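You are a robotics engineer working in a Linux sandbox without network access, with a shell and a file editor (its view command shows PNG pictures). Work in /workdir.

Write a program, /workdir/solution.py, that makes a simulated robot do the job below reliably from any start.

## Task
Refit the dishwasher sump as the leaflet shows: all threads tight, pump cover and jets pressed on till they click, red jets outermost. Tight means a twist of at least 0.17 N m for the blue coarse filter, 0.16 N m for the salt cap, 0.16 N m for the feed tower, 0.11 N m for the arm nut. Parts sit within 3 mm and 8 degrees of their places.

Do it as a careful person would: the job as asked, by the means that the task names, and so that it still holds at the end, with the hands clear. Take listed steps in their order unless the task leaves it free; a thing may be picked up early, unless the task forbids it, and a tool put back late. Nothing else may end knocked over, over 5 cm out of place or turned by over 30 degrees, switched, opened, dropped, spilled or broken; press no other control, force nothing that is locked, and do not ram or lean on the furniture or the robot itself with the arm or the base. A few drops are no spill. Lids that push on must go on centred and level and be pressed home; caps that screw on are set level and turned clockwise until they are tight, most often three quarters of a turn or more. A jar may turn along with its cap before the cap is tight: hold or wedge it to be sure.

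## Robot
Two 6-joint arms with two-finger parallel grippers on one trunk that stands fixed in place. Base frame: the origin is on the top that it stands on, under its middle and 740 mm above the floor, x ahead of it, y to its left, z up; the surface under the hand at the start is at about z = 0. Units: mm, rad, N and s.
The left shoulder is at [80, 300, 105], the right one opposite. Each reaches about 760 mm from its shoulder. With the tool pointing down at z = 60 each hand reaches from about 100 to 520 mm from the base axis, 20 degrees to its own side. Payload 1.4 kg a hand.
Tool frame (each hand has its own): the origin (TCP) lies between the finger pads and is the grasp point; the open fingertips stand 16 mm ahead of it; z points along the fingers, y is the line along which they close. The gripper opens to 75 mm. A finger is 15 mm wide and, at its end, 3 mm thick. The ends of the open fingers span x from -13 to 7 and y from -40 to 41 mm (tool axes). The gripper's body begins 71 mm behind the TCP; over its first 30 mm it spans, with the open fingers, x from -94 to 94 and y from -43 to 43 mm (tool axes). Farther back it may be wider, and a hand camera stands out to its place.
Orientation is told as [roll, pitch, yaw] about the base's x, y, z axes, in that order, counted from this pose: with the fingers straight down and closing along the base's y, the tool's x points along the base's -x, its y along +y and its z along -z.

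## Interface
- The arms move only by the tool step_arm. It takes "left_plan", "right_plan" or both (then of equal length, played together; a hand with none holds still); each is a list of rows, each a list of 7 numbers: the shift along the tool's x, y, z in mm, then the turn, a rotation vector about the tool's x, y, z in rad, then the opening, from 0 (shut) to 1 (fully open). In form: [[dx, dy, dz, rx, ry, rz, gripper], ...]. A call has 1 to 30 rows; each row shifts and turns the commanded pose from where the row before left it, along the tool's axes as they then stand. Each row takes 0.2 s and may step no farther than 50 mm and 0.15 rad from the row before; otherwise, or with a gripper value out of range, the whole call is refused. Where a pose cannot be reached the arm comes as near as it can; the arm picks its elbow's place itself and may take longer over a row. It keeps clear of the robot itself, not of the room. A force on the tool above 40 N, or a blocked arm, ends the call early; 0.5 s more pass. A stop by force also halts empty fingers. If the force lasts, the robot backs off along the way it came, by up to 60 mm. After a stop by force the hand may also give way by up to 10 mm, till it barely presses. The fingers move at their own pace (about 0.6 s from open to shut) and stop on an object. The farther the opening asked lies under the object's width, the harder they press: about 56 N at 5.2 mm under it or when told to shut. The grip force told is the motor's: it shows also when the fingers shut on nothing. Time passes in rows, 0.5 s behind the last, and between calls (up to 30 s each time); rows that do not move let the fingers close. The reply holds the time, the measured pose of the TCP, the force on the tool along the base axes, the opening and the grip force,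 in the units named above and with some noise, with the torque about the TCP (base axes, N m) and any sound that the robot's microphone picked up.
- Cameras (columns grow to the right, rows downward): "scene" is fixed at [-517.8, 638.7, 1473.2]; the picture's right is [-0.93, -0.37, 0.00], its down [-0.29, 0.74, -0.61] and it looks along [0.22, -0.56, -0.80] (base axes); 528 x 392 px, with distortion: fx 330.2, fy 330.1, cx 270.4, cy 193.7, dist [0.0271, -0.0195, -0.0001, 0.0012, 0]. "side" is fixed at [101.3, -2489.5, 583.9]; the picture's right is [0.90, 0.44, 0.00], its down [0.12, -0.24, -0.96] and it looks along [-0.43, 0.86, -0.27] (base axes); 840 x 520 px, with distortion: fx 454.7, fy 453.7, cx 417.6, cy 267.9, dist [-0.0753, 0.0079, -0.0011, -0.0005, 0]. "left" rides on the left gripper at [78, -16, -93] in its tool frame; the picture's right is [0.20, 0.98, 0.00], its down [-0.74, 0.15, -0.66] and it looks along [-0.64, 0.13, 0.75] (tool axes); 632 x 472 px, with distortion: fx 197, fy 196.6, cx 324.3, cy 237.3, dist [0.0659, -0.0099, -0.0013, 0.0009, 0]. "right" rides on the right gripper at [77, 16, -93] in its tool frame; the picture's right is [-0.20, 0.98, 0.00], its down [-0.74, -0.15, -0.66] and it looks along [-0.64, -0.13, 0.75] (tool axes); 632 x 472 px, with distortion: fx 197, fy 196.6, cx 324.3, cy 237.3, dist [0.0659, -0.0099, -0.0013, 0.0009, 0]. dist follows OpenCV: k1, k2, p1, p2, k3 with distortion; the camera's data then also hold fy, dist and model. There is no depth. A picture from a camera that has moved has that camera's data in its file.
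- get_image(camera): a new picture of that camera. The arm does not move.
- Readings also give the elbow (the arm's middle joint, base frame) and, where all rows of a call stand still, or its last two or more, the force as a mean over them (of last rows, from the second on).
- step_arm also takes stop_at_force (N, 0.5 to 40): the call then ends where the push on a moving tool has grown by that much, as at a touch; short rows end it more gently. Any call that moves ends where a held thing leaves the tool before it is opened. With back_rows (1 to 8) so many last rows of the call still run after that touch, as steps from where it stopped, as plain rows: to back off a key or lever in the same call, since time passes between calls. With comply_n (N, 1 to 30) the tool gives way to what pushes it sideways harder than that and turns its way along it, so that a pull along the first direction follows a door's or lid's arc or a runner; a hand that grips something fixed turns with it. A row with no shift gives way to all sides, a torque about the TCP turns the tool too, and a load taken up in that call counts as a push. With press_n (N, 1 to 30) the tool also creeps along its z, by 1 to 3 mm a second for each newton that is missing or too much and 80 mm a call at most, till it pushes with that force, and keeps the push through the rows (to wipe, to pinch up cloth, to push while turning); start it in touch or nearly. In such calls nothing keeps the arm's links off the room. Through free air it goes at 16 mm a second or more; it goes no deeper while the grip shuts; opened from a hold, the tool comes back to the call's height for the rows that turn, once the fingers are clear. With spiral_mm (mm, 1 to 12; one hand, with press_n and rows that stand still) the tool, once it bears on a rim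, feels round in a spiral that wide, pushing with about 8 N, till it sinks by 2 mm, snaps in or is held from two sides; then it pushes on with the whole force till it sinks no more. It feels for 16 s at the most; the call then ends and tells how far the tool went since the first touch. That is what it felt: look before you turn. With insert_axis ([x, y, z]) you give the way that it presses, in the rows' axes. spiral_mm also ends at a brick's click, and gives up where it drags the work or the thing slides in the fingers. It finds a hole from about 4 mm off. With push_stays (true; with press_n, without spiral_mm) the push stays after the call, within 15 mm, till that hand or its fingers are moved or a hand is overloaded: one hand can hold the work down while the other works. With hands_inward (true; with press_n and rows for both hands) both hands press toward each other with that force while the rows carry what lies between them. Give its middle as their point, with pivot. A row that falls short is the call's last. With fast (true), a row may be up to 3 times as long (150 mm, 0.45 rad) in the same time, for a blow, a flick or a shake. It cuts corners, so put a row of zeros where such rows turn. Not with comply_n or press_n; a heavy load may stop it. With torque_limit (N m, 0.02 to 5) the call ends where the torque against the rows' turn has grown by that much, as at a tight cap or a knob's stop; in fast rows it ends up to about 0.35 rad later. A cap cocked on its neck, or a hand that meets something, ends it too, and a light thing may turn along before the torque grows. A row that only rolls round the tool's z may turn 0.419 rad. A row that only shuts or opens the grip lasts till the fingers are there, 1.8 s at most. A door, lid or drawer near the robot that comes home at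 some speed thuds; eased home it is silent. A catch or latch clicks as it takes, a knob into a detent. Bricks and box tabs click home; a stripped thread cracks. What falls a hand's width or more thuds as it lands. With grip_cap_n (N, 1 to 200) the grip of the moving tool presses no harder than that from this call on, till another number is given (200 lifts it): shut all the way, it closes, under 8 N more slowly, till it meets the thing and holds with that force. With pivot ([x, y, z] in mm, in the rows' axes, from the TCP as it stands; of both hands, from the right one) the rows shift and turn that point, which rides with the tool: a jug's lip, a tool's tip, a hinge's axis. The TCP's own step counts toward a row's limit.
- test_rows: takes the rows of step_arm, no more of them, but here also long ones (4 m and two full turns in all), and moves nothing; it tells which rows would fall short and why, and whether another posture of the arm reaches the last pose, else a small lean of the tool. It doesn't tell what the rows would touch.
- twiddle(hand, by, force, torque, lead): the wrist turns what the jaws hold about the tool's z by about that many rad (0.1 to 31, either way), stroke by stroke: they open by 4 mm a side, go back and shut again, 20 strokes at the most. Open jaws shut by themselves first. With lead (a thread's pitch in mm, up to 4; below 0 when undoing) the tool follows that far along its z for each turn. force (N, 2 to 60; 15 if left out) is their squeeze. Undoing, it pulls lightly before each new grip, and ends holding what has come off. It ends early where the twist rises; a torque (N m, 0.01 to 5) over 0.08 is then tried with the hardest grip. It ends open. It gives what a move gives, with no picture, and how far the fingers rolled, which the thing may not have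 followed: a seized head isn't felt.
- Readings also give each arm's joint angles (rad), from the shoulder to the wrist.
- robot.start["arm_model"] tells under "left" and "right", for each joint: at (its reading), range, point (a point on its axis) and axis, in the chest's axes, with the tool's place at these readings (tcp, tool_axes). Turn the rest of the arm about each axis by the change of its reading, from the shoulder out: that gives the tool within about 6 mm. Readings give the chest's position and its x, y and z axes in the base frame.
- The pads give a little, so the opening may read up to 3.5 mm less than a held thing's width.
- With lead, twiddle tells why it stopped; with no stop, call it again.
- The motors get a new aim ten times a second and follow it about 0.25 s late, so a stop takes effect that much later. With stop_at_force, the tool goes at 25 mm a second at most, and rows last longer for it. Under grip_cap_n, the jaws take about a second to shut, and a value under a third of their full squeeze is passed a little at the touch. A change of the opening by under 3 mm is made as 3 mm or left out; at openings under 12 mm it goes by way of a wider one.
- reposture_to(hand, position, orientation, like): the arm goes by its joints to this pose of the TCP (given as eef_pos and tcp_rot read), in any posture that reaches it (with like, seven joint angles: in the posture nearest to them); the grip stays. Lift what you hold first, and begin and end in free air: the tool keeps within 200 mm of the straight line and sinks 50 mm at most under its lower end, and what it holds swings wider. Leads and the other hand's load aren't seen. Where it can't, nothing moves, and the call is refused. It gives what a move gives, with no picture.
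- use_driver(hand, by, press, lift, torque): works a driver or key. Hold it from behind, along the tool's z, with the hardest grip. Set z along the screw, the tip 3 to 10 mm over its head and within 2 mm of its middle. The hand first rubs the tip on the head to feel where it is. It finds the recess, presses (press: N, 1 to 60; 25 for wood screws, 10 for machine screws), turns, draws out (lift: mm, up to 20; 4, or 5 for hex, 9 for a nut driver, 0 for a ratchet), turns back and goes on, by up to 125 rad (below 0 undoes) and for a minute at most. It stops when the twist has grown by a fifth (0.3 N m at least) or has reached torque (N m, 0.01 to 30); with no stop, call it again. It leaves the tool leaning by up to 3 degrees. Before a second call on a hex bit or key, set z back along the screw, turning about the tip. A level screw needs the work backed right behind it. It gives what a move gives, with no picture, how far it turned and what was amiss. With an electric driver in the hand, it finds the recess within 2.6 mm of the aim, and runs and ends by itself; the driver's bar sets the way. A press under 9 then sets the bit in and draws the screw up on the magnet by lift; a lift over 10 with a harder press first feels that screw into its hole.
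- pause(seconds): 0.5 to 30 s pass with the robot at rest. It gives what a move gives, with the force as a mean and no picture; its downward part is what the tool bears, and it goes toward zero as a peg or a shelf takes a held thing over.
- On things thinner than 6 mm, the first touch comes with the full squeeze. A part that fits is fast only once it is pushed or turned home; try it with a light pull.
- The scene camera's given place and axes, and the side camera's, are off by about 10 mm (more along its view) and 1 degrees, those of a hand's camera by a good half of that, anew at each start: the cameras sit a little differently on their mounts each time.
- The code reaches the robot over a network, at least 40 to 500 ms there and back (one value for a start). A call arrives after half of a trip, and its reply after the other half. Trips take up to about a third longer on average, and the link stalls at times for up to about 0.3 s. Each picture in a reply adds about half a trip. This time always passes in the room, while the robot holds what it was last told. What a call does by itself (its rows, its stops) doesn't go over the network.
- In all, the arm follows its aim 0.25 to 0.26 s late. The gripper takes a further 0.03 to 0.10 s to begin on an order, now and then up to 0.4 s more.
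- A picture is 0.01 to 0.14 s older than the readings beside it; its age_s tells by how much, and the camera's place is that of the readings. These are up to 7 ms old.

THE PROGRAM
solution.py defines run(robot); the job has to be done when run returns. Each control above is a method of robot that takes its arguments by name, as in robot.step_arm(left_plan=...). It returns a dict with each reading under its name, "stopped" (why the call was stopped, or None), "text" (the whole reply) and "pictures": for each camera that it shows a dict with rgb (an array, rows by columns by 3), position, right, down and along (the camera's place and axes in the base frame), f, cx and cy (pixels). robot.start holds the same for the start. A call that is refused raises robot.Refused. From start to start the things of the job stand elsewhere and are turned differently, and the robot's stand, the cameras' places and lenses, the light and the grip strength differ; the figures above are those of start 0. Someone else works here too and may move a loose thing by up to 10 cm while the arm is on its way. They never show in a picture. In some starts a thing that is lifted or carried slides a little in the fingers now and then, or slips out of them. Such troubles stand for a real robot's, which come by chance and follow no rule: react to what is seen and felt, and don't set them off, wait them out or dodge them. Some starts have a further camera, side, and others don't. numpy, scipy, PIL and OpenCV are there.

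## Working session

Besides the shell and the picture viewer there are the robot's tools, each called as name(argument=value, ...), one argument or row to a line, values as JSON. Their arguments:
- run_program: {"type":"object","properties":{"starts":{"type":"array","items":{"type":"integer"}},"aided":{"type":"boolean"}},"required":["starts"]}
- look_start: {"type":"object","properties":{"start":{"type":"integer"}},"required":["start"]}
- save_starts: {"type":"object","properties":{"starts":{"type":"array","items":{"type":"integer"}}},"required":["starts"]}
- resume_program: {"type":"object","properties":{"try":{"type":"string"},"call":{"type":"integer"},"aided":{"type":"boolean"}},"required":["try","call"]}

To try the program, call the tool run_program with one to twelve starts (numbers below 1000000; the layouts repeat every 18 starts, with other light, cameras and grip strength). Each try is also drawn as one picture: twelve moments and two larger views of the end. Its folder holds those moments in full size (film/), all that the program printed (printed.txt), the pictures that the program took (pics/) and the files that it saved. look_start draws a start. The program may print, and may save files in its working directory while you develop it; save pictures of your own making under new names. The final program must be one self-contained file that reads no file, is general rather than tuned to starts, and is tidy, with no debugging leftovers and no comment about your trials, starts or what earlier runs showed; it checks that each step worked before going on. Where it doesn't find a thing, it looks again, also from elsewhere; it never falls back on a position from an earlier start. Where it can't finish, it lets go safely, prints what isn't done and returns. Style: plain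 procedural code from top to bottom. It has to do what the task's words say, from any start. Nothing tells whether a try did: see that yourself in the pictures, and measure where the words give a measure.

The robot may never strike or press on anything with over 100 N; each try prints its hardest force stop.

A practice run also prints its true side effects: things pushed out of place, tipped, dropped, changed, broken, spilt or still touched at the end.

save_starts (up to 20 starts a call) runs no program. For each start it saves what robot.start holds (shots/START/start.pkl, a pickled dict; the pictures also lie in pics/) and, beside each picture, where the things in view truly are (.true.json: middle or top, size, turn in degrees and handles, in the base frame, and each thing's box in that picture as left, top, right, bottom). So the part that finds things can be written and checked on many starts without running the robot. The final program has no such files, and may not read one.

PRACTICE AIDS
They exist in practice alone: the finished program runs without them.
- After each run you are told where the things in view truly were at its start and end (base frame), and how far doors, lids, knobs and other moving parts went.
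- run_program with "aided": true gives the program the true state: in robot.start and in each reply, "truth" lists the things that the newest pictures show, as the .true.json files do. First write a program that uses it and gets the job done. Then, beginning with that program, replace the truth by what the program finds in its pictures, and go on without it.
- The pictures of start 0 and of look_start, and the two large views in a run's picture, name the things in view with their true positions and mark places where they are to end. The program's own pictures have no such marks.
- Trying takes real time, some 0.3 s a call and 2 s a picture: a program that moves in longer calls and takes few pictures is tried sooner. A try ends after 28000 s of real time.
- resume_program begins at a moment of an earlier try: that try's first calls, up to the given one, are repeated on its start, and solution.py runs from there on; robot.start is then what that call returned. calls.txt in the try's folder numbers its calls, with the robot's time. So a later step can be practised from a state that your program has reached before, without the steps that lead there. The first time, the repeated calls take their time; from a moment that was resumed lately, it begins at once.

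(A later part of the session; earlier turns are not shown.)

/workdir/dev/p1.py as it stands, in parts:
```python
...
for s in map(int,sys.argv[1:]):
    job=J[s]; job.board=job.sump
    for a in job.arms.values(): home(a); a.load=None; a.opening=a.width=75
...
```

```bash
cd /workdir/dev; awk '/^PART/{p=$2" "$3} /TOUCH/{n[p]++; if($2<m[p]) m[p]=$2} END{for(k in n) print k,n[k],m[k]}' /tmp/dry/log.txt; sed -i 's/job.board=job.sump$/job.board=job.sump/' p1.py; time python p1.py 1 7 13 16 17 2>&1 | awk '/NONE|nut|jet|arm|1000/' | cut -c1-190
```

```text
salt cap 10 -5.4
red jet 3 -5.0
arm nut 54 -8.9
1 spray arm      look [0.4 0.3]  | r c3.1 lean-30 w46 seat c0.6 span0 0.3s
1 arm nut        look [0.6 1.9]  | l c5.9 lean15 w31 -> [285. 157.] t0 | r c2.9 lean-40 w31 seat c0.4 span60 0.8s
1 green jet      look [1000.     1.6]  | r c2.8 lean-20 w16 seat c0.1 span0 0.2s
1 green jet      look [6.  0.4]  | r c2.8 lean-30 w16 seat c0.2 span0 0.2s
1 red jet        look [2.3 0.5]  | r c2.8 lean-30 w16 seat c0.2 span0 0.4s
1 red jet        look [5.  0.4]  | r c2.8 lean-35 w16 seat c0.3 span0 0.2s
7 feed tower     look [   0.4 1000. ]  | l c5.6 lean55 w34 -> [443. 434.] t0 | l c2.6 lean-20 w34 seat c0.1 span60 1.3s
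7 spray arm      look [0.5 0.3]  | l c3.2 lean-30 w46 seat c0.6 span0 0.4s
7 arm nut        look [1.6 4.1]  | l c7.9 lean35 w31 -> [243. 354.] t0 | l c2.8 lean-35 w31 seat c0.3 span60 0.8s
7 green jet      look [2.1 0.4]  | l c2.8 lean-30 w16 seat c0.2 span0 0.3s
7 green jet      look [0.7 0.4]  | r c2.7 lean-25 w16 seat c0.2 span0 0.3s
7 red jet        look [3.1 2.1]  | l c4.1 lean35 w16 seat c0.6 span0 0.4s
7 red jet        look [4.5 0.4]  | r c9.5 lean130 w16 -> [ 343. -235.] t90 | r c4.2 lean-70 w16 seat c1.1 span0 7.0s
13 spray arm      look [0.5 0.5]  | r c2.9 lean-30 w46 seat c0.3 span0 0.4s
13 arm nut        look [2.2 2.7]  | l c7.7 lean30 w31 -> [304. 172.] t0 | r c2.7 lean-30 w31 seat c0.2 span60 1.0s
13 green jet      look [3.4 0.5]  | r c2.7 lean-20 w16 seat c0.1 span0 0.4s
13 green jet      look [4.5 0.6]  | r c2.7 lean-25 w16 seat c0.2 span0 0.3s
13 red jet        look [3.1 0.6]  | r c2.9 lean-15 w16 seat c0.2 span0 0.3s
13 red jet        look [6.2 0.6]  | r c2.8 lean-30 w16 seat c0.2 span0 0.2s
16 flat sieve     look [   0.3 1000. ]  | l c2.5 lean-5 w60 seat c0.0 span0 0.2s
16 fine filter    look [   0.6 1000. ]  | l c3.0 lean-45 w46 seat c0.5 span0 0.2s
16 coarse filter  look [   0.7 1000. ]  | l c7.1 lean-90 w50 -> [286. 572.] t82 | l c3.1 lean-40 w50 seat c0.4 span60 1.5s
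16 feed tower     look [   0.3 1000. ]  | l c7.2 lean-60 w16 seat c1.1 span45 1.4s
16 spray arm      look [2.8 1.1]  | l c4.0 lean25 w46 seat c1.4 span0 0.3s
16 arm nut        look [   0.2 1000. ]  | l c2.6 lean-20 w31 seat c0.1 span60 0.2s
16 green jet      look [0.6 0.4]  | l c2.7 lean-20 w16 seat c0.1 span0 0.3s
16 green jet      look [2.1 1.6]  | l c3.3 lean-35 w16 seat c0.3 span0 0.3s
16 red jet        look [1.3 1.4]  | r c8.4 lean-130 w16 -> [328. -59.] t90 | l c3.8 lean45 w16 seat c0.9 span0 3.3s
16 red jet        look [0.6 0.4]  | l c2.7 lean-25 w16 seat c0.2 span0 0.3s
17 flat sieve     look [   0.5 1000. ]  | l c2.5 lean-10 w60 seat c0.0 span0 0.2s
17 fine filter    look [   0.3 1000. ]  | l c2.5 lean-10 w46 seat c0.0 span0 0.3s
17 coarse filter  look [   0.8 1000. ]  | l c7.3 lean-110 w50 -> [290. 591.] t82 | l c3.2 lean-45 w50 seat c0.5 span60 1.5s
17 feed tower     look [   0.4 1000. ]  | l c3.2 lean-40 w34 seat c0.4 span60 0.2s
17 spray arm      look [2.6 0.5]  | l c5.7 lean25 w33 seat c1.6 span0 0.3s
17 arm nut        look [   0.4 1000. ]  | l c2.7 lean-30 w31 seat c0.2 span60 0.2s
17 green jet      look [0.3 0.2]  | l c2.7 lean-25 w16 seat c0.2 span0 0.3s
17 green jet      look [2.  1.7]  | l c3.2 lean-40 w16 seat c0.4 span0 0.3s
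17 red jet        look [1.5 1. ]  | l c3.2 lean-45 w16 seat c0.5 span0 0.3s
17 red jet        look [0.8 0.2]  | l c2.8 lean-35 w16 seat c0.3 span0 0.3s
real	0m40.377s
user	1m12.225s
sys	0m0.428s
```

```bash
cd /workdir/dev; awk '/^PART arm nut/,/^PART green/' /tmp/dry/log.txt | grep -v "sump\|lower\|wiggle" | cut -c1-110 | uniq | sed -n '1,14p;60,100p'
```

```text
PART arm nut call 379 t 585.60 wall 33.92 cpu 47.01 MB 185
  inspect [155.6 357.5 10.1] left ((0.70 [155.6 357.5 10.1] 0.00))
  plan left 6.16 lean -20.00 30.60 joints (0.89 -0.05 2.42 1.11 0.13 -0.41) True
  again [0.0 0.0 0.0] 0.70 100 1
  grip left miss [0.1 -0.3 -0.0] width 28.90 30.60 F [0.0 0.0 0.0]
  load [0.0 0.0 -0.0 -0.0 0.0 0.0] 0.70 100 y 0.00
  put down [333.6 392.5 11.0] 0.00 0.15
  load [0.0 0.0 -0.0 -0.0 -0.0 0.0] 0.70 100 y 0.00
  inspect [333.6 391.5 21.1] left ((0.70 [333.6 391.5 21.1] 0.34))
  plan left 2.86 lean 40.00 30.60 joints (0.28 -0.32 2.59 0.21 -0.07 -0.09) False
  again [0.0 0.0 0.0] 0.70 100 1
  grip left miss [-0.1 0.2 -0.0] width 28.90 30.60 F [0.0 0.0 0.0]
  load [-0.0 0.0 -0.0 -0.0 -0.0 -0.0] 0.70 100 y 0.00
  load [0.0 0.0 0.0 0.0 -0.0 0.0] 0.70 100 y 0.00
   TOUCH -5.9
   TOUCH -5.2
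    stroke 2105.92 [-60.0 -59.5] tz 0.06 F [0.0 0.0 0.0] [-4.5 7.3 -8.1] False
  grip left miss [0.1 -0.1 0.0] width 28.90 30.60 F [0.0 0.0 0.0]
   TOUCH -5.5
   TOUCH -5.6
   TOUCH -6.1
   TOUCH -5.8
   TOUCH -5.4
   TOUCH -5.0
   TOUCH -5.9
   TOUCH -5.3
    stroke 2225.92 [-60.0 -59.5] tz 0.06 F [0.0 0.0 0.0] [-4.6 7.3 -7.4] False
  grip left miss [0.1 -0.1 -0.0] width 28.90 30.60 F [0.0 0.0 0.0]
   TOUCH -5.6
   TOUCH -6.1
   TOUCH -5.5
   TOUCH -5.1
   TOUCH -6.8
   TOUCH -6.5
   TOUCH -6.1
   TOUCH -5.5
   TOUCH -5.9
   TOUCH -6.6
   TOUCH -5.9
   TOUCH -5.3
    stroke 2345.92 [-60.0 -59.5] tz 0.56 F [0.0 0.0 0.0] [-4.6 7.4 -6.7] False
  support [0.0 0.0 0.0 0.0 0.0 0.0] 0.51 100 18
  on seat snug [0.0 0.0 0.0] 0.70 free [0.0 0.0 0.0] 0.00 0.70 100 miss 0.00
PART spray arm call 468 t 754.60 wall 39.90 cpu 54.66 MB 185
PART green jet call 468 t 754.60 wall 39.90 cpu 54.66 MB 185
```

```bash
cd /workdir; ls; wc -l src/*.py; ls runs | tail -20; cat tmp/resume.txt 2>/dev/null
```

```text
dev
pics
runs
shots
solution.py
src
start0
tmp
  144 src/a_geometry.py
   95 src/b_shapes.py
  218 src/c_vision.py
  169 src/d_robot.py
   81 src/e_room.py
  143 src/f_motion.py
  279 src/g_finding.py
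  245 src/h_planning.py
  485 src/i_handling.py
   65 src/j_job.py
 1924 total
008_start8
009_start8
010_start8
011_start8
012_start8
013_start8
014_start8
014_start9
015_start18
015_start19
015_start20
015_start22
015_start23
015_start25
015_start26
015_start29
015_start31
015_start32
015_start34
015_start35
/workdir/runs/012_start8/job540.pkl 540
```

```bash
cd /workdir; cat dev/harness.py; cat src/j_job.py
```

```text
from dbg import *
import j_job, traceback, resource
from j_job import *
TN={'impeller':'pump impeller','coarse filter':'blue coarse filter','bearing ring':'yellow bearing ring'}
def fmt(x):
    if isinstance(x,(float,np.floating)): return '%.2f'%x
    if isinstance(x,np.ndarray): return '['+' '.join('%.1f'%v for v in x.ravel())+']'
    if isinstance(x,(list,tuple)): return '('+' '.join(map(fmt,x))+')'
    return str(x)
class Logger(Spy):
    def __init__(s,robot): Spy.__init__(s,robot); s.k=0; s.last=[]; s.t0=time.time(); s.cur='x'; os.makedirs('snaps',exist_ok=True)
    def note_truth(s,r):
        if r.get('truth'):
            s.last=r['truth']
            for t in s.last:
                if t['name']=='dishwasher sump': s.sump=t
    def note(s,*a):
        if isinstance(a[0],str) and a[0]=='PART': s.cur=a[1].replace(' ','_'); a=a+('call',s.n,'t',s.t,'wall',time.time()-s.t0,'cpu',time.process_time(),'MB',resource.getrusage(0).ru_maxrss//1024)
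        s.say(*map(fmt,a))
        if a[0]=='SETBACK':
            s.sb=s.__dict__.get('sb',0)+1
            if s.sb>10: raise SystemError('too many setbacks')
        if time.time()-s.t0>5400 and a[0]=='SETBACK': raise SystemError('too long')
    def snap(s,job,view,part,T,label):
        s.k+=1; im=overlay(view,[(part.shape,T)],apply(T,part.middle),max(70,3.2*min(part.size,100)),220)
        cv2.putText(im,'%d %s p%d'%(s.k,label,s.pics),(3,12),0,0.4,(0,0,0),3); cv2.putText(im,'%d %s p%d'%(s.k,label,s.pics),(3,12),0,0.4,(255,255,0),1)
        cv2.imwrite('snaps/%03d_%s.jpg'%(s.k,s.cur),im[...,::-1])
        if s.last and hasattr(s,'sump') and s.__dict__.get('sump'):
            su=s.sump; S=frame(turns(2,np.radians((su['yaw']+180)%180-90)),[*su['centre'][:2],0]); mine=apply(S@inverse(job.sump),apply(T,part.middle))
            ts=[t for t in s.last if t['name']==TN.get(part.name,part.name)]
            if ts:
                t=min(ts,key=lambda t:norm(t['centre']-mine)); s.say('      #%d p%d %s: mine-true'%(s.k,s.pics,label),fmt(mine-t['centre']),'true',t['centre'],'tilt',t.get('tilt'),'yaw',t['yaw'],t.get('foot_top_z'))
                return
        s.say('      #%d p%d %s'%(s.k,s.pics,label))
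    def keep(s,job):
        d=dict(job.__dict__); d.pop('robot'); pickle.dump(Record(**d),open(f'job{s.n}.pkl','wb')); s.say('KEEP',s.n)
    def resumed(s,job):
        if s.start['t']==0: return job
        w=open('/workdir/tmp/resume.txt').read().split('\n'); f,n=w[0].split(); job=pickle.load(open(f,'rb')); job.robot=s; s.n=int(n)
        for p in job.parts:
            for k,v in new_part(*PARTS[0]).__dict__.items(): p.__dict__.setdefault(k,v)
        exec('\n'.join(w[1:]),globals(),dict(job=job,start=s.start)); return job
    def __getattr__(s,m):
        if m in ('sump',): raise AttributeError(m)
        return Spy.__getattr__(s,m)
def run(robot):
    L=Logger(robot)
    try: j_job.run(L)
    except Exception: L.say(traceback.format_exc()); print(traceback.format_exc()[-500:])
    L.note('PART','end')
from i_handling import *

# ---------------------------------------------------------------- the job


def install(job, part):
    note(job, "PART", part.name)
    for _ in range(14):
        if part.seated and part.fast:
            return
        try:
            (fasten if part.seated else bring)(job, part)
        except Setback as setback:
            print(part.name + ":", setback)
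            note(job, "SETBACK", part.name, setback)
            recover(job)
    raise Unfinished("the " + part.name + " could not be fitted")


def find_all(job):
    views = survey(job)
    for arm in job.arms.values():
        learn_grey(job, arm, views)
    find_parts(job, views, job.parts)


def fit_all(job):
    spray_arm, jets = part_of(job, "spray arm"), [part for part in job.parts if part.kind == "jet"]
    for part in job.parts:
        job.robot.keep(job)  # DEV
        if part.kind == "jet" and not part.seated:
            spray_arm.fast = abs(skew(job, spray_arm)) < 0.2
            install(job, spray_arm)
            free = [x for x in NIPPLES if (abs(x) > 100) == (part.colour == "red") and x not in [j.nipple for j in jets if j.seated]]
            part.nipple = min(free, key=lambda x: apply(spray_arm.T, x * EX)[1])
        install(job, part)
    job.robot.keep(job)  # DEV
    spray_arm.fast = False
    install(job, spray_arm)


def park(job):
    recover(job)
    for arm in job.arms.values():
        arm.opening = 75
        follow(job, arm, way_to(job, arm, rest_pose(arm)) if job.sump is not None else [joints_to(arm, rest_pose(arm))])


def run(robot):
    job = Record(robot=robot, arms={hand: new_arm(robot.start, hand) for hand in ("left", "right")},
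                 parts=[new_part(*entry) for entry in PARTS], sump=None, board=None, drift=np.zeros((6, 6)), clicks=0, origin=None)
    job = robot.resumed(job)  # DEV
    try:
        if job.sump is None: find_all(job)  # DEV
        # FINAL find_all(job)
        fit_all(job)
        print("The sump is refitted.")
    except Exception as trouble:
        note(job, "TRACE", __import__("traceback").format_exc())
        print("Stopped:", trouble)
        print("Not done:", ", ".join(part.name for part in job.parts if not (part.seated and part.fast)))
    try:
        park(job)
    except (Setback, robot.Refused) as trouble:
        print("The hands are not parked:", trouble)
```

```bash
cd /workdir; cat src/i_handling.py
```

```text
from h_planning import *

# ---------------------------------------------------------------- looking closely


def travel(job, arm, T):
    """Takes a hand through free air to a pose, once the other is at rest."""
    for other in job.arms.values():
        if other is not arm and norm(other.q - joints_to(other, rest_pose(other))) > 0.3:
            follow(job, other, way_to(job, other, rest_pose(other)))
    for caution in (1, 2, 4):
        reply = follow(job, arm, way_to(job, arm, T, caution))
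        if norm(difference(true_pose(arm), T)[:3]) < 25 and not reply["stopped"]:
            return
    raise Setback("the hand did not get through")


def views_of(job, part, point):
    """Two close views of a place, by the hand that sees it best."""
    offers = [(arm, *look_poses(job, arm, part, point)) for arm in job.arms.values()]
    arm, poses, _ = min(offers, key=lambda o: o[2] + 0.5 * (norm(o[0].q - joints_to(o[0], rest_pose(o[0]))) < 0.3))
    arm.opening, views = 75, []
    for T in poses:
        travel(job, arm, T)
        views.append(look(job, arm))
    return views


def overview(job):
    views = []
    for arm in job.arms.values():
        arm.opening = 75
        for place in SURVEY:
            travel(job, arm, polar_pose(arm, *place))
            views.append(look(job, arm))
            views[-1].slopes = None
    return views


def inspect(job, part):
    """Finds a part's pose from close by. Where it isn't, the search widens, up to the whole bench."""
    for least in (0.43, 0.4, 0.36):
        places, tried = [] if part.T is None else [apply(part.T, part.middle)], []
        places += part.places
        while places and len(tried) < 4:
            point = places.pop(0)
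            if any(norm(point - p) < 25 for p in tried):
                continue
            tried.append(point)
            views = views_of(job, part, point)
            if views and norm((point - seat_of(job, part).T[:3, 3])[:2]) < 40 and see_on_seat(job, part, views):
                return
            found = seek(job, views, part, point, 50, 12) if views else []
            note(job, "  inspect", point, views and views[0].arm.name, [(f.score, apply(f.T, part.middle), np.degrees(angle_between(f.T[:3, 2], UP))) for f in found[:4]])
            for view in views: snap(job, view, part, found[0].T if found else frame(p=point), "inspect %.2f" % (found[0].score if found else 0))  # DEV
            expected = found and part.score > 0.4 and norm(apply(found[0].T, part.middle) - apply(part.T, part.middle)) < 10
            if found and found[0].score > least - 0.1 * expected:
                part.T, part.score = learn_height(job, views[0], part, found[0].T), max(found[0].score, SURE + 0.01)
                return
            around = seek(job, views, part, point, 170) if views else []
            places = [apply(f.T, part.middle) for f in around[:1] if f.score > 0.3] + places
        find_parts(job, overview(job), [part])
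    raise Unfinished("the " + part.name + " was not found")


def see_again(job, part, view, slack):
    """Corrects the pose of a part that has been seen, and makes sure that it is still there."""
    tilt = 0.015 if part.T[2, 2] > 0.998 else 0.05
    spread = [slack, slack, 1 + min(height_doubt(view, part.T[:3, 3]), slack), tilt, tilt, 0.06]
    found = max((fit([view], part.shape, part.T, belief(part.T, part.middle, spread), mounted(job, part), shift, (5, 3))
                 for shift in (0, int(3 * slack))), key=lambda f: f.score)
    contrast = colour_contrast(view, part, found.T, found.T)
    note(job, "  again", difference(found.T, part.T)[:3], found.score, found.count, contrast)
    snap(job, view, part, found.T, "again %.2f" % found.score)
    if found.count > 15 and (found.score < 0.33 or contrast < 0.1 and part.colour != "grey"):
        part.seated = False
        raise Setback("it is no longer where it was")
    part.T = found.T


def see_load(job, arm, view):
    """Finds how the part lies in the fingers: it can slide along the pads and pivot between them."""
    part, T = arm.load, view.tool @ arm.held
    pinch, found = apply(inverse(arm.held), 8 * UP), None
    for slack, angle in [(1, 0), (2, 0), (2, .2), (2, -.2), (2, .45), (2, -.45), (2, .7), (2, -.7)]:
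        T0 = swung(T, apply(T, pinch), angle * view.tool[:3, 1])
        prior = belief(T0, pinch, [2.5 * slack, 1.2, 2.5 * slack, .035, .06 * slack, .035], view.tool[:3, :3])
        other = fit([view], part.shape, T0, prior, mounted(job, part), 12 * (slack - 1), (6, 3))
        if found is None or other.score > found.score + 0.04:
            found = other
        if found.score > 0.6:
            break
    note(job, "  load", difference(inverse(view.tool) @ found.T, arm.held) * (1, 1, 1, 57.3, 57.3, 57.3), found.score, found.count, "y", (inverse(view.tool) @ found.T)[1, 3])
    snap(job, view, part, found.T, "load %.2f" % found.score)
    if found.score > 0.3:
        part.T, arm.held = found.T, inverse(view.tool) @ found.T


def see_support(job, part, view):
    """Corrects the pose of the tower or the spray arm, for a part that goes on it."""
    if part.kind not in SUPPORTS:
        return
    under = part_of(job, SUPPORTS[part.kind])
    others = mounted(job, under) + [(part.shape, part.T)] * (part.T is not None and not part.seated)
    T0 = frame(upright(under.T), apply(job.sump, (*TOWER_SEAT, SEATS[under.kind][1])))
    prior = [1.5, 1.5, 1, .01, .01]
    tries = [fit([view], under.shape, T0, prior + [0.02], others, reaches=reaches) for reaches in ((3,), (8, 4))]
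    for angle in sorted(np.arange(-7, 9) * np.pi / 16, key=abs) * (under.kind == "spray arm"):
        if max(f.score for f in tries) < 0.55:
            tries.append(fit([view], under.shape, T0 @ frame(turns(2, angle)), prior + [0.1], others, reaches=(16, 8, 4)))
    found = max(tries, key=lambda f: f.score)
    note(job, "  support", difference(found.T, T0) * (1, 1, 1, 57.3, 57.3, 57.3), found.score, found.count, len(tries))
    snap(job, view, under, found.T, "support %.2f" % found.score)
    move_seated(job, under, found.T if found.score > 0.4 else T0)


def upright(T):
    return turn(aligning(T[:3, 2], UP)) @ T[:3, :3]


def move_seated(job, part, T):
    """Notes a new pose of a part on the sump; the jets go along with the spray arm."""
    for jet in job.parts:
        if jet.kind == "jet" and jet.seated and part.kind == "spray arm":
            jet.T = T @ inverse(part.T) @ jet.T
    part.T = T


def skew(job, part):
    """The angle by which the spray arm is off the sump's long axis."""
    x, y, _ = job.sump[:3, :3].T @ part.T[:3, 0]
    return np.arctan2(y, x) % np.pi - np.pi / 2


def see_on_seat(job, part, views):
    """Tells whether a part is seen at its seat, and notes whether it sits there centred, level and low enough."""
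    see_support(job, part, views[0])
    seat, others = seat_of(job, part), mounted(job, part)
    last = seat.T if part.T is None else part.T
    swing = .15 if part.kind == "spray arm" else .01
    snug = max((fit(views, part.shape, frame(upright(last), (*seat.T[:2, 3], z)), [.8, .8, 3, .015, .015, swing], others, reaches=(5, 3))
                for z in {seat.T[2, 3], seat.bearing, np.clip(last[2, 3], seat.T[2, 3], seat.rim)}), key=lambda f: f.score)
    free = max((fit(views, part.shape, T, belief(T, part.middle, [5, 5, 5, .2, .2, swing]), others, reaches=(10, 5, 3), seed=seed)
                for T in (snug.T, last) for seed in range(2)), key=lambda f: f.score)
    found = snug if snug.score > free.score - 0.08 else free
    depths = np.arange(-9, 10.)[:, None] * (found is free and len(views) == 1)
    feet = found.T[:3, 3] + depths * unit(found.T[:3, 3] - views[0].T[:3, 3])
    miss = norm(feet - feet.clip(seat.T[:3, 3] - 2 * UP, (*seat.T[:2, 3], seat.bearing + 1))).min()
    note(job, "  on seat", "snug", snug.T[:3, 3] - seat.T[:3, 3], snug.score, "free", free.T[:3, 3] - seat.T[:3, 3], np.degrees(angle_between(free.T[:3, 2], UP)), free.score, snug.count, "miss", miss)
    snap(job, views[0], part, found.T, "seat %.2f" % found.score)
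    part.seated = found.score > 0.4 and miss < 2.8 and angle_between(found.T[:3, 2], UP) < 0.12
    if found.score > 0.4:
        move_seated(job, part, snug.T if part.seated else found.T)
        part.score = 1.
    return found.score > 0.4


# ---------------------------------------------------------------- taking and putting down


def close_on(job, arm, part, G, width, tolerance=1.5):
    """Brings the open hand to the grasp G on a part, and shuts it."""
    opening = arm.opening
    settle(job, arm, part.T @ G, 8 * UP, tolerance, 3)
    miss = apply(inverse(true_pose(arm)), apply(part.T @ G, 8 * UP)) - 8 * UP
    if norm(miss) > 5.5:
        raise Setback("the hand did not get down to it")
    set_grip(job, arm, 0)
    note(job, "  grip", arm.name, "miss", miss, "width", arm.width, width, "F", arm.force)
    if not -5.8 < arm.width - width < 2.5:
        set_grip(job, arm, opening)
        raise Setback("the fingers did not close on it as they should")
    arm.load, arm.held = part, shifted(inverse(G), miss * (1, 0, 1))


def grip(job, arm, part, T, width, opening, above):
    """Closes a hand on a part, aiming anew by a look from above and by one from right at it."""
    G, arm.opening = inverse(part.T) @ T, opening
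    travel(job, arm, above)
    see_again(job, part, look(job, arm), 2 if part.seated else 6)
    glide(job, arm, part.T @ G, 12)
    if not part.seated:
        see_again(job, part, look(job, arm), 2.5)
    close_on(job, arm, part, G, width)


def held_down(job, arm):
    """Tells by a light pull whether the load is fast to what it sits on."""
    follow(job, arm, [arm.q], down=0)
    T = true_pose(arm)
    glide(job, arm, shifted(T, 7 * UP), down=0)
    note(job, "    pull", (true_pose(arm) - T)[:3, 3], "F", arm.force)
    return true_pose(arm)[2, 3] < T[2, 3] + 2.5


def lift(job, arm):
    """Raises the load clear of what it rests on, and sees how it lies in the fingers."""
    part, seat = arm.load, seat_of(job, arm.load)
    on_seat = norm((part.T - seat.T)[:2, 3]) < 15
    if on_seat and part.T[2, 3] < seat.rim + 3 and held_down(job, arm):
        part.seated = True
        let_go(job, arm, lambda T: shifted(T, 35 * UP))
        raise Setback("it has caught on its seat")
    part.seated, T = False, true_pose(arm)
    rise = max(14, seat.rim + 10 - part.T[2, 3]) if on_seat else 14
    follow(job, arm, line(arm, T, shifted(T, rise * UP)) + [joints_to(arm, backed_off(shifted(T, (rise - 14) * UP), 40))], 14)
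    see_load(job, arm, look(job, arm))


def pick(job, part, move):
    part.failed.append((move.hand, move.pick))
    grip(job, move.arm, part, move.pick, move.width, move.opening, backed_off(move.pick, 40))
    job.origin = part.T
    lift(job, move.arm)
    part.failed.pop()


def lower(job, arm, P, least):
    """Lowers the load, turned as P and over its place, until it is held up or its foot is at the least height."""
    goal = arm.load.T[2, 3]
    while goal > least and arm.load.T[2, 3] < goal + 2.5:
        goal = max(min(arm.load.T[2, 3], goal) - 7, least)
        glide(job, arm, shifted(P, (goal - P[2, 3]) * UP) @ inverse(arm.held), 4, down=0)
        note(job, "    lower", goal - P[2, 3], (arm.load.T - P)[:3, 3], "F", arm.force)


def let_go(job, arm, away):
    """Eases the push, opens, and draws the hand back to a pose that the function gives."""
    follow(job, arm, [arm.q], down=1)
    arm.load = None
    set_grip(job, arm, arm.width + 12)
    glide(job, arm, away(true_pose(arm)), 16)


def put_down(job, arm, places):
    """Sets the load down on the best of some resting poses that the hand can reach."""
    part, G = arm.load, inverse(arm.held)
    poses, costs = resting_costs(job, arm, part, places, G[None], np.array([arm.width + 9]))
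    costs = costs[:, 0] + 0.5 * (places[:, 2, 2] < 0.9) + 1.5 * (np.arange(len(places)) > 0)
    if costs.min() >= BARRED:
        raise Setback("it cannot be put down as it is held")
    P = poses[costs.argmin(), 0] @ arm.held
    note(job, "  put down", P[:3, 3], np.degrees(angle_between(P[:3, 2], UP)), costs.min())
    travel(job, arm, backed_off(P @ G, 25))
    see_load(job, arm, look(job, arm))
    glide(job, arm, shifted(P, 4 * UP) @ inverse(arm.held), 12)
    lower(job, arm, P, P[2, 3] - 17)
    let_go(job, arm, lambda T: backed_off(T, 45))
    part.T, part.places = rested(job, part, part.T), []


# ---------------------------------------------------------------- fitting


def wiggle(job, arm, P, radius):
    """Rubs the load round a small circle, so that it drops over the rim that holds it up."""
    T = shifted(P, (arm.load.T[2, 3] - P[2, 3]) * UP) @ inverse(arm.held)
    circle = np.vstack([radius * SPINS[::3, :3, 0], radius * EX, 0 * EX])
    follow(job, arm, joints_to(arm, shifted(T, circle)), 0.75 * radius, down=5)
    note(job, "    wiggle", radius, (arm.load.T - P)[:3, 3], "F", arm.force)


def insert(job, arm):
    """Puts the load on its seat. Returns its pose there in the middle of a stroke, and the range of turn round that."""
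    part = arm.load
    (P,), (cost,), (span,) = seat_costs(job, arm, part, inverse(arm.held)[None], arm.width)
    if cost >= BARRED:
        raise Setback("it cannot be fitted as it is held")
    R = P[:3, :3] @ turns(2, span)
    for attempt in range(3):
        seat = seat_of(job, part)
        T = frame(R, (*seat.T[:2, 3], seat.rim + 9)) @ inverse(arm.held)
        (glide if attempt else travel)(job, arm, T)
        view = look(job, arm)
        see_load(job, arm, view)
        see_support(job, part, view)
        seat = seat_of(job, part)
        P = frame(R, seat.T[:3, 3])
        T = shifted(P, (seat.rim + 3.5 - P[2, 3]) * UP) @ inverse(arm.held)
        if ease(arm, T) < 0:
            raise Setback("it has slid too far in the fingers")
        glide(job, arm, T)
        settle(job, arm, T, arm.held[:3, 3], 0.8, 5)
        note(job, "  hover", (part.T - P)[:3, 3], np.degrees(angle_between(part.T[:3, 2], UP)), "rim", seat.rim - P[2, 3], "bearing", seat.bearing - P[2, 3])
        for radius in (1, 2.5, 4.5, 2.5, 0):
            lower(job, arm, P, seat.bearing - 4)
            if part.T[2, 3] < min(seat.bearing + 2.5, seat.rim - 4) or not radius:
                break
            wiggle(job, arm, P, radius)
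        allow_drift(job, 0.7)
        if part.T[2, 3] < seat.bearing + 3:
            part.seated = True
            return frame(R @ turns(2, -span), (*seat.T[:2, 3], min(part.T[2, 3], seat.bearing))), span
    raise Setback("it does not go onto its seat")


def arc(arm, P, G, first, last):
    """Joint readings that take the grasp G round a part's axis, from one angle to another counted from its pose P."""
    return joints_to(arm, P @ frame(turns(2, np.linspace(first, last, int(abs(last - first) / 0.1) + 2)[1:])) @ G)


def stroke(job, arm, P, span):
    """Turns the load clockwise through one stroke, in small steps once it resists; tells whether it is tight."""
    part, at = arm.load, span
    while at > 0.05 - span:
        goal = at - 0.07 if part.firm else -span
        reply = follow(job, arm, arc(arm, P, inverse(arm.held), at, goal), down=4, **{} if part.firm else {"torque_limit": 0.15})
        now = turn_vector(part.T[:3, :3] @ P[:3, :3].T)[2]
        part.turned, at = part.turned + at - (now if reply["stopped"] else goal), now if reply["stopped"] else goal
        twist = arm.torque[2] + np.cross(true_pose(arm)[:3, 3] - P[:3, 3], arm.force)[2] / 1000
        note(job, "    stroke", np.degrees(part.turned), np.degrees([at, now]), "tz", twist, "F", arm.force, (part.T - P)[:3, 3], bool(reply["stopped"]))
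        extra = twist - np.median(part.idle)
        part.firm = part.firm + 1 if reply["stopped"] or extra > 0.12 else 0
        if extra > 2.3 * THREADS[part.kind][0] or part.firm > 9:
            return True
        if not part.firm:
            part.idle.append(twist)
    return False


def tighten(job, arm, P, span, G, width):
    """Screws the load down stroke by stroke; tells whether it has come up tight."""
    part, seat = arm.load, seat_of(job, arm.load)
    pitch = THREADS[part.kind][1]
    for count in range(int(((seat.bearing - seat.T[2, 3]) / pitch + 1.5) * np.pi / span)):
        if stroke(job, arm, P, span):
            return True
        follow(job, arm, [arm.q], down=1)
        P[2, 3] = max(P[2, 3] - pitch * span / np.pi, seat.T[2, 3] - 1)
        arm.load, part.T = None, P @ frame(turns(2, span))
        set_grip(job, arm, min(width + 12, 75))
        follow(job, arm, arc(arm, P, G, -span, span), 46)
        if count % 5 == 3:
            see_again(job, part, look(job, arm), 1)
            P[:3, 3] = part.T[:3, 3]
            part.T = P @ frame(turns(2, span))
        close_on(job, arm, part, G, width, 2)
    return False


def press_home(job, arm):
    """Pushes the load down harder and harder; tells whether it has clicked."""
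    part, clicks, q = arm.load, job.clicks, arm.q
    for force in (9, 14, 19, 24, 30):
        follow(job, arm, [q], down=force)
        note(job, "    press", force, (part.T - seat_of(job, part).T)[:3, 3], "F", arm.force, job.clicks - clicks)
        if job.clicks > clicks:
            return True
    return False


def leave_seated(job, arm):
    """Lets go of the load on its seat, and makes sure that it sits there, in doubt from two more sides."""
    part = arm.load
    let_go(job, arm, lambda T: shifted(T, 35 * UP))
    allow_drift(job, 1.5 if part.kind in THREADS else 0.5)
    see_on_seat(job, part, [look(job, arm)])
    if not part.seated:
        see_on_seat(job, part, views_of(job, part, apply(seat_of(job, part).T, part.middle)) or [look(job, arm)])
    if not part.seated:
        part.fast = False
        raise Setback("it does not sit on its seat")


def seat_load(job, arm):
    """Puts the load on its seat, starts its thread or presses it home, and lets go."""
    part, clicks = arm.load, job.clicks
    P, span = insert(job, arm)
    part.turned, part.firm, part.idle = 0, 0, [0.06]
    if part.kind in THREADS:
        stroke(job, arm, P, span)
    elif part.kind in ("pump cover", "jet"):
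        part.fast = job.clicks > clicks or true_pose(arm)[2, 2] < -0.65 and press_home(job, arm)
    leave_seated(job, arm)


def bring(job, part):
    """Takes a part to its seat, or to a place from which it can be taken better."""
    inspect(job, part)
    if part.seated:
        return
    move = plan(job, part, 7) or plan(job, part, 3.5)
    if move is None:
        raise Setback("no hand can take it where it lies")
    note(job, "  plan", move.arm.name, move.cost, "lean", np.degrees(np.arctan2(move.G[0, 2], -move.G[2, 2])), move.width, "joints", joints_to(move.arm, move.pick).round(2).tolist(), move.place is not None)
    arm = move.arm
    pick(job, part, move)
    if move.place is not None:
        put_down(job, arm, np.vstack([move.place[None], free_places(job, part)]))
    else:
        seat_load(job, arm)


def take_seated(job, part):
    """Grips a part on its seat in the way that suits turning or pressing it best."""
    G, widths, own = grasps_of(part, job.arms["left"])
    offers = [(arm, *seat_costs(job, arm, part, G, widths[0])) for arm in job.arms.values()]
    costs = np.array([costs + own for _, _, costs, _ in offers])
    k, g = np.unravel_index(costs.argmin(), costs.shape)
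    if costs.min() >= BARRED:
        raise Unfinished("no hand can work on the " + part.name)
    arm, P, span = offers[k][0], frame(offers[k][1][g, :3, :3], part.T[:3, 3]), offers[k][3][g]
    part.T = P @ frame(turns(2, span))
    grip(job, arm, part, part.T @ G[g], widths[g], min(widths[g] + 14, 75), shifted(part.T @ G[g], 35 * UP))
    P[:3, 3] = part.T[:3, 3]
    return arm, P, span, G[g], widths[g]


def straighten(job, part):
    """Turns the spray arm by a nipple or a jet until it lies along the sump, which then bears the push on the jets."""
    jets = {jet.nipple: jet for jet in job.parts if jet.kind == "jet" and jet.seated}
    G = grasps_of(part_of(job, "jet"), job.arms["left"])[0]
    G, offers = (SPINS[:, None] @ G[G[:, 2, 2] < -0.6][::2]).reshape(-1, 4, 4), []
    for x, share, arm in [(x, share, arm) for x in NIPPLES for share in (1, 0.5) for arm in job.arms.values()]:
        angles, width = -skew(job, part) * share * np.linspace(0, 1, 3), 15.8 if x in jets else 7.6
        T = (part.T @ frame(turns(2, angles)) @ frame(p=(x, 0, 15.7 if x in jets else 14.7)))[:, None] @ G
        costs = pose_costs(job, arm, jets.get(x), T, width + 14, shifted(T, 35 * UP)).max(0) + G[:, 2, 2]
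        offers.append((costs.min() + 9 * (1 - share) + 60 / abs(x), arm, T[0, costs.argmin()], angles[-1], width))
    cost, arm, T, angle, width = min(offers, key=lambda o: o[0])
    if cost > BARRED / 2:
        raise Setback("no hand can turn it")
    note(job, "  straighten", arm.name, cost, np.degrees(angle), T[:3, 3])
    grip(job, arm, part, T, width, width + 14, shifted(T, 35 * UP))
    before = part.T
    follow(job, arm, arc(arm, before, inverse(arm.held), 0, angle), 14, down=0)
    after, part.T = part.T, before
    move_seated(job, part, after)
    leave_seated(job, arm)


def fasten(job, part):
    """Screws or presses home a part that sits on its seat. One that stays loose is set on anew."""
    seat = seat_of(job, part)
    if part.kind == "spray arm":
        part.fast = abs(skew(job, part)) < 0.08
        if not part.fast:
            straighten(job, part)
    elif part.kind in THREADS or part.kind in ("pump cover", "jet"):
        arm, *hold = take_seated(job, part)
        done = tighten(job, arm, *hold) if part.kind in THREADS else press_home(job, arm) or held_down(job, arm)
        if not done:
            lift(job, arm)
            seat_load(job, arm)
            return
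        leave_seated(job, arm)
        part.fast = part.T[2, 3] < seat.T[2, 3] + 3 + 1.5 * part.checked
        part.firm, part.checked = 1, True
    else:
        part.fast = True


def recover(job):
    """Frees both hands after a setback; what they still hold is put down."""
    for arm in job.arms.values():
        part = arm.load
        if part and arm.width > 3 and not part.seated:
            for way in (lay_aside, drop_gently):
                try:
                    if arm.load and arm.width > 3:
                        way(job, arm)
                except Setback:
                    pass
        if arm.load:
            arm.load = None
            if not part.seated:
                part.score, part.T, part.places = 0., rested(job, part, part.T), []
            set_grip(job, arm, max(arm.width + 12, 30))
        if true_pose(arm)[2, 3] < 190:
            glide(job, arm, backed_off(true_pose(arm), 35), 12)


def lay_aside(job, arm):
    if arm.load.T[2, 3] < seat_of(job, arm.load).rim + 10:
        lift(job, arm)
    put_down(job, arm, np.vstack([free_places(job, arm.load), job.origin[None]]))


def drop_gently(job, arm):
    """Lets go of the load just over the place that it came from, however it is held."""
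    part = arm.load
    T = true_pose(arm)
    P = rested(job, part, shifted(part.T, apply(job.origin, part.middle) - apply(part.T, part.middle)))
    follow(job, arm, way_to(job, arm, shifted(P, 25 * UP) @ inverse(arm.held)))
    lower(job, arm, P, P[2, 3] - 8)
    let_go(job, arm, lambda T: backed_off(T, 45))
```

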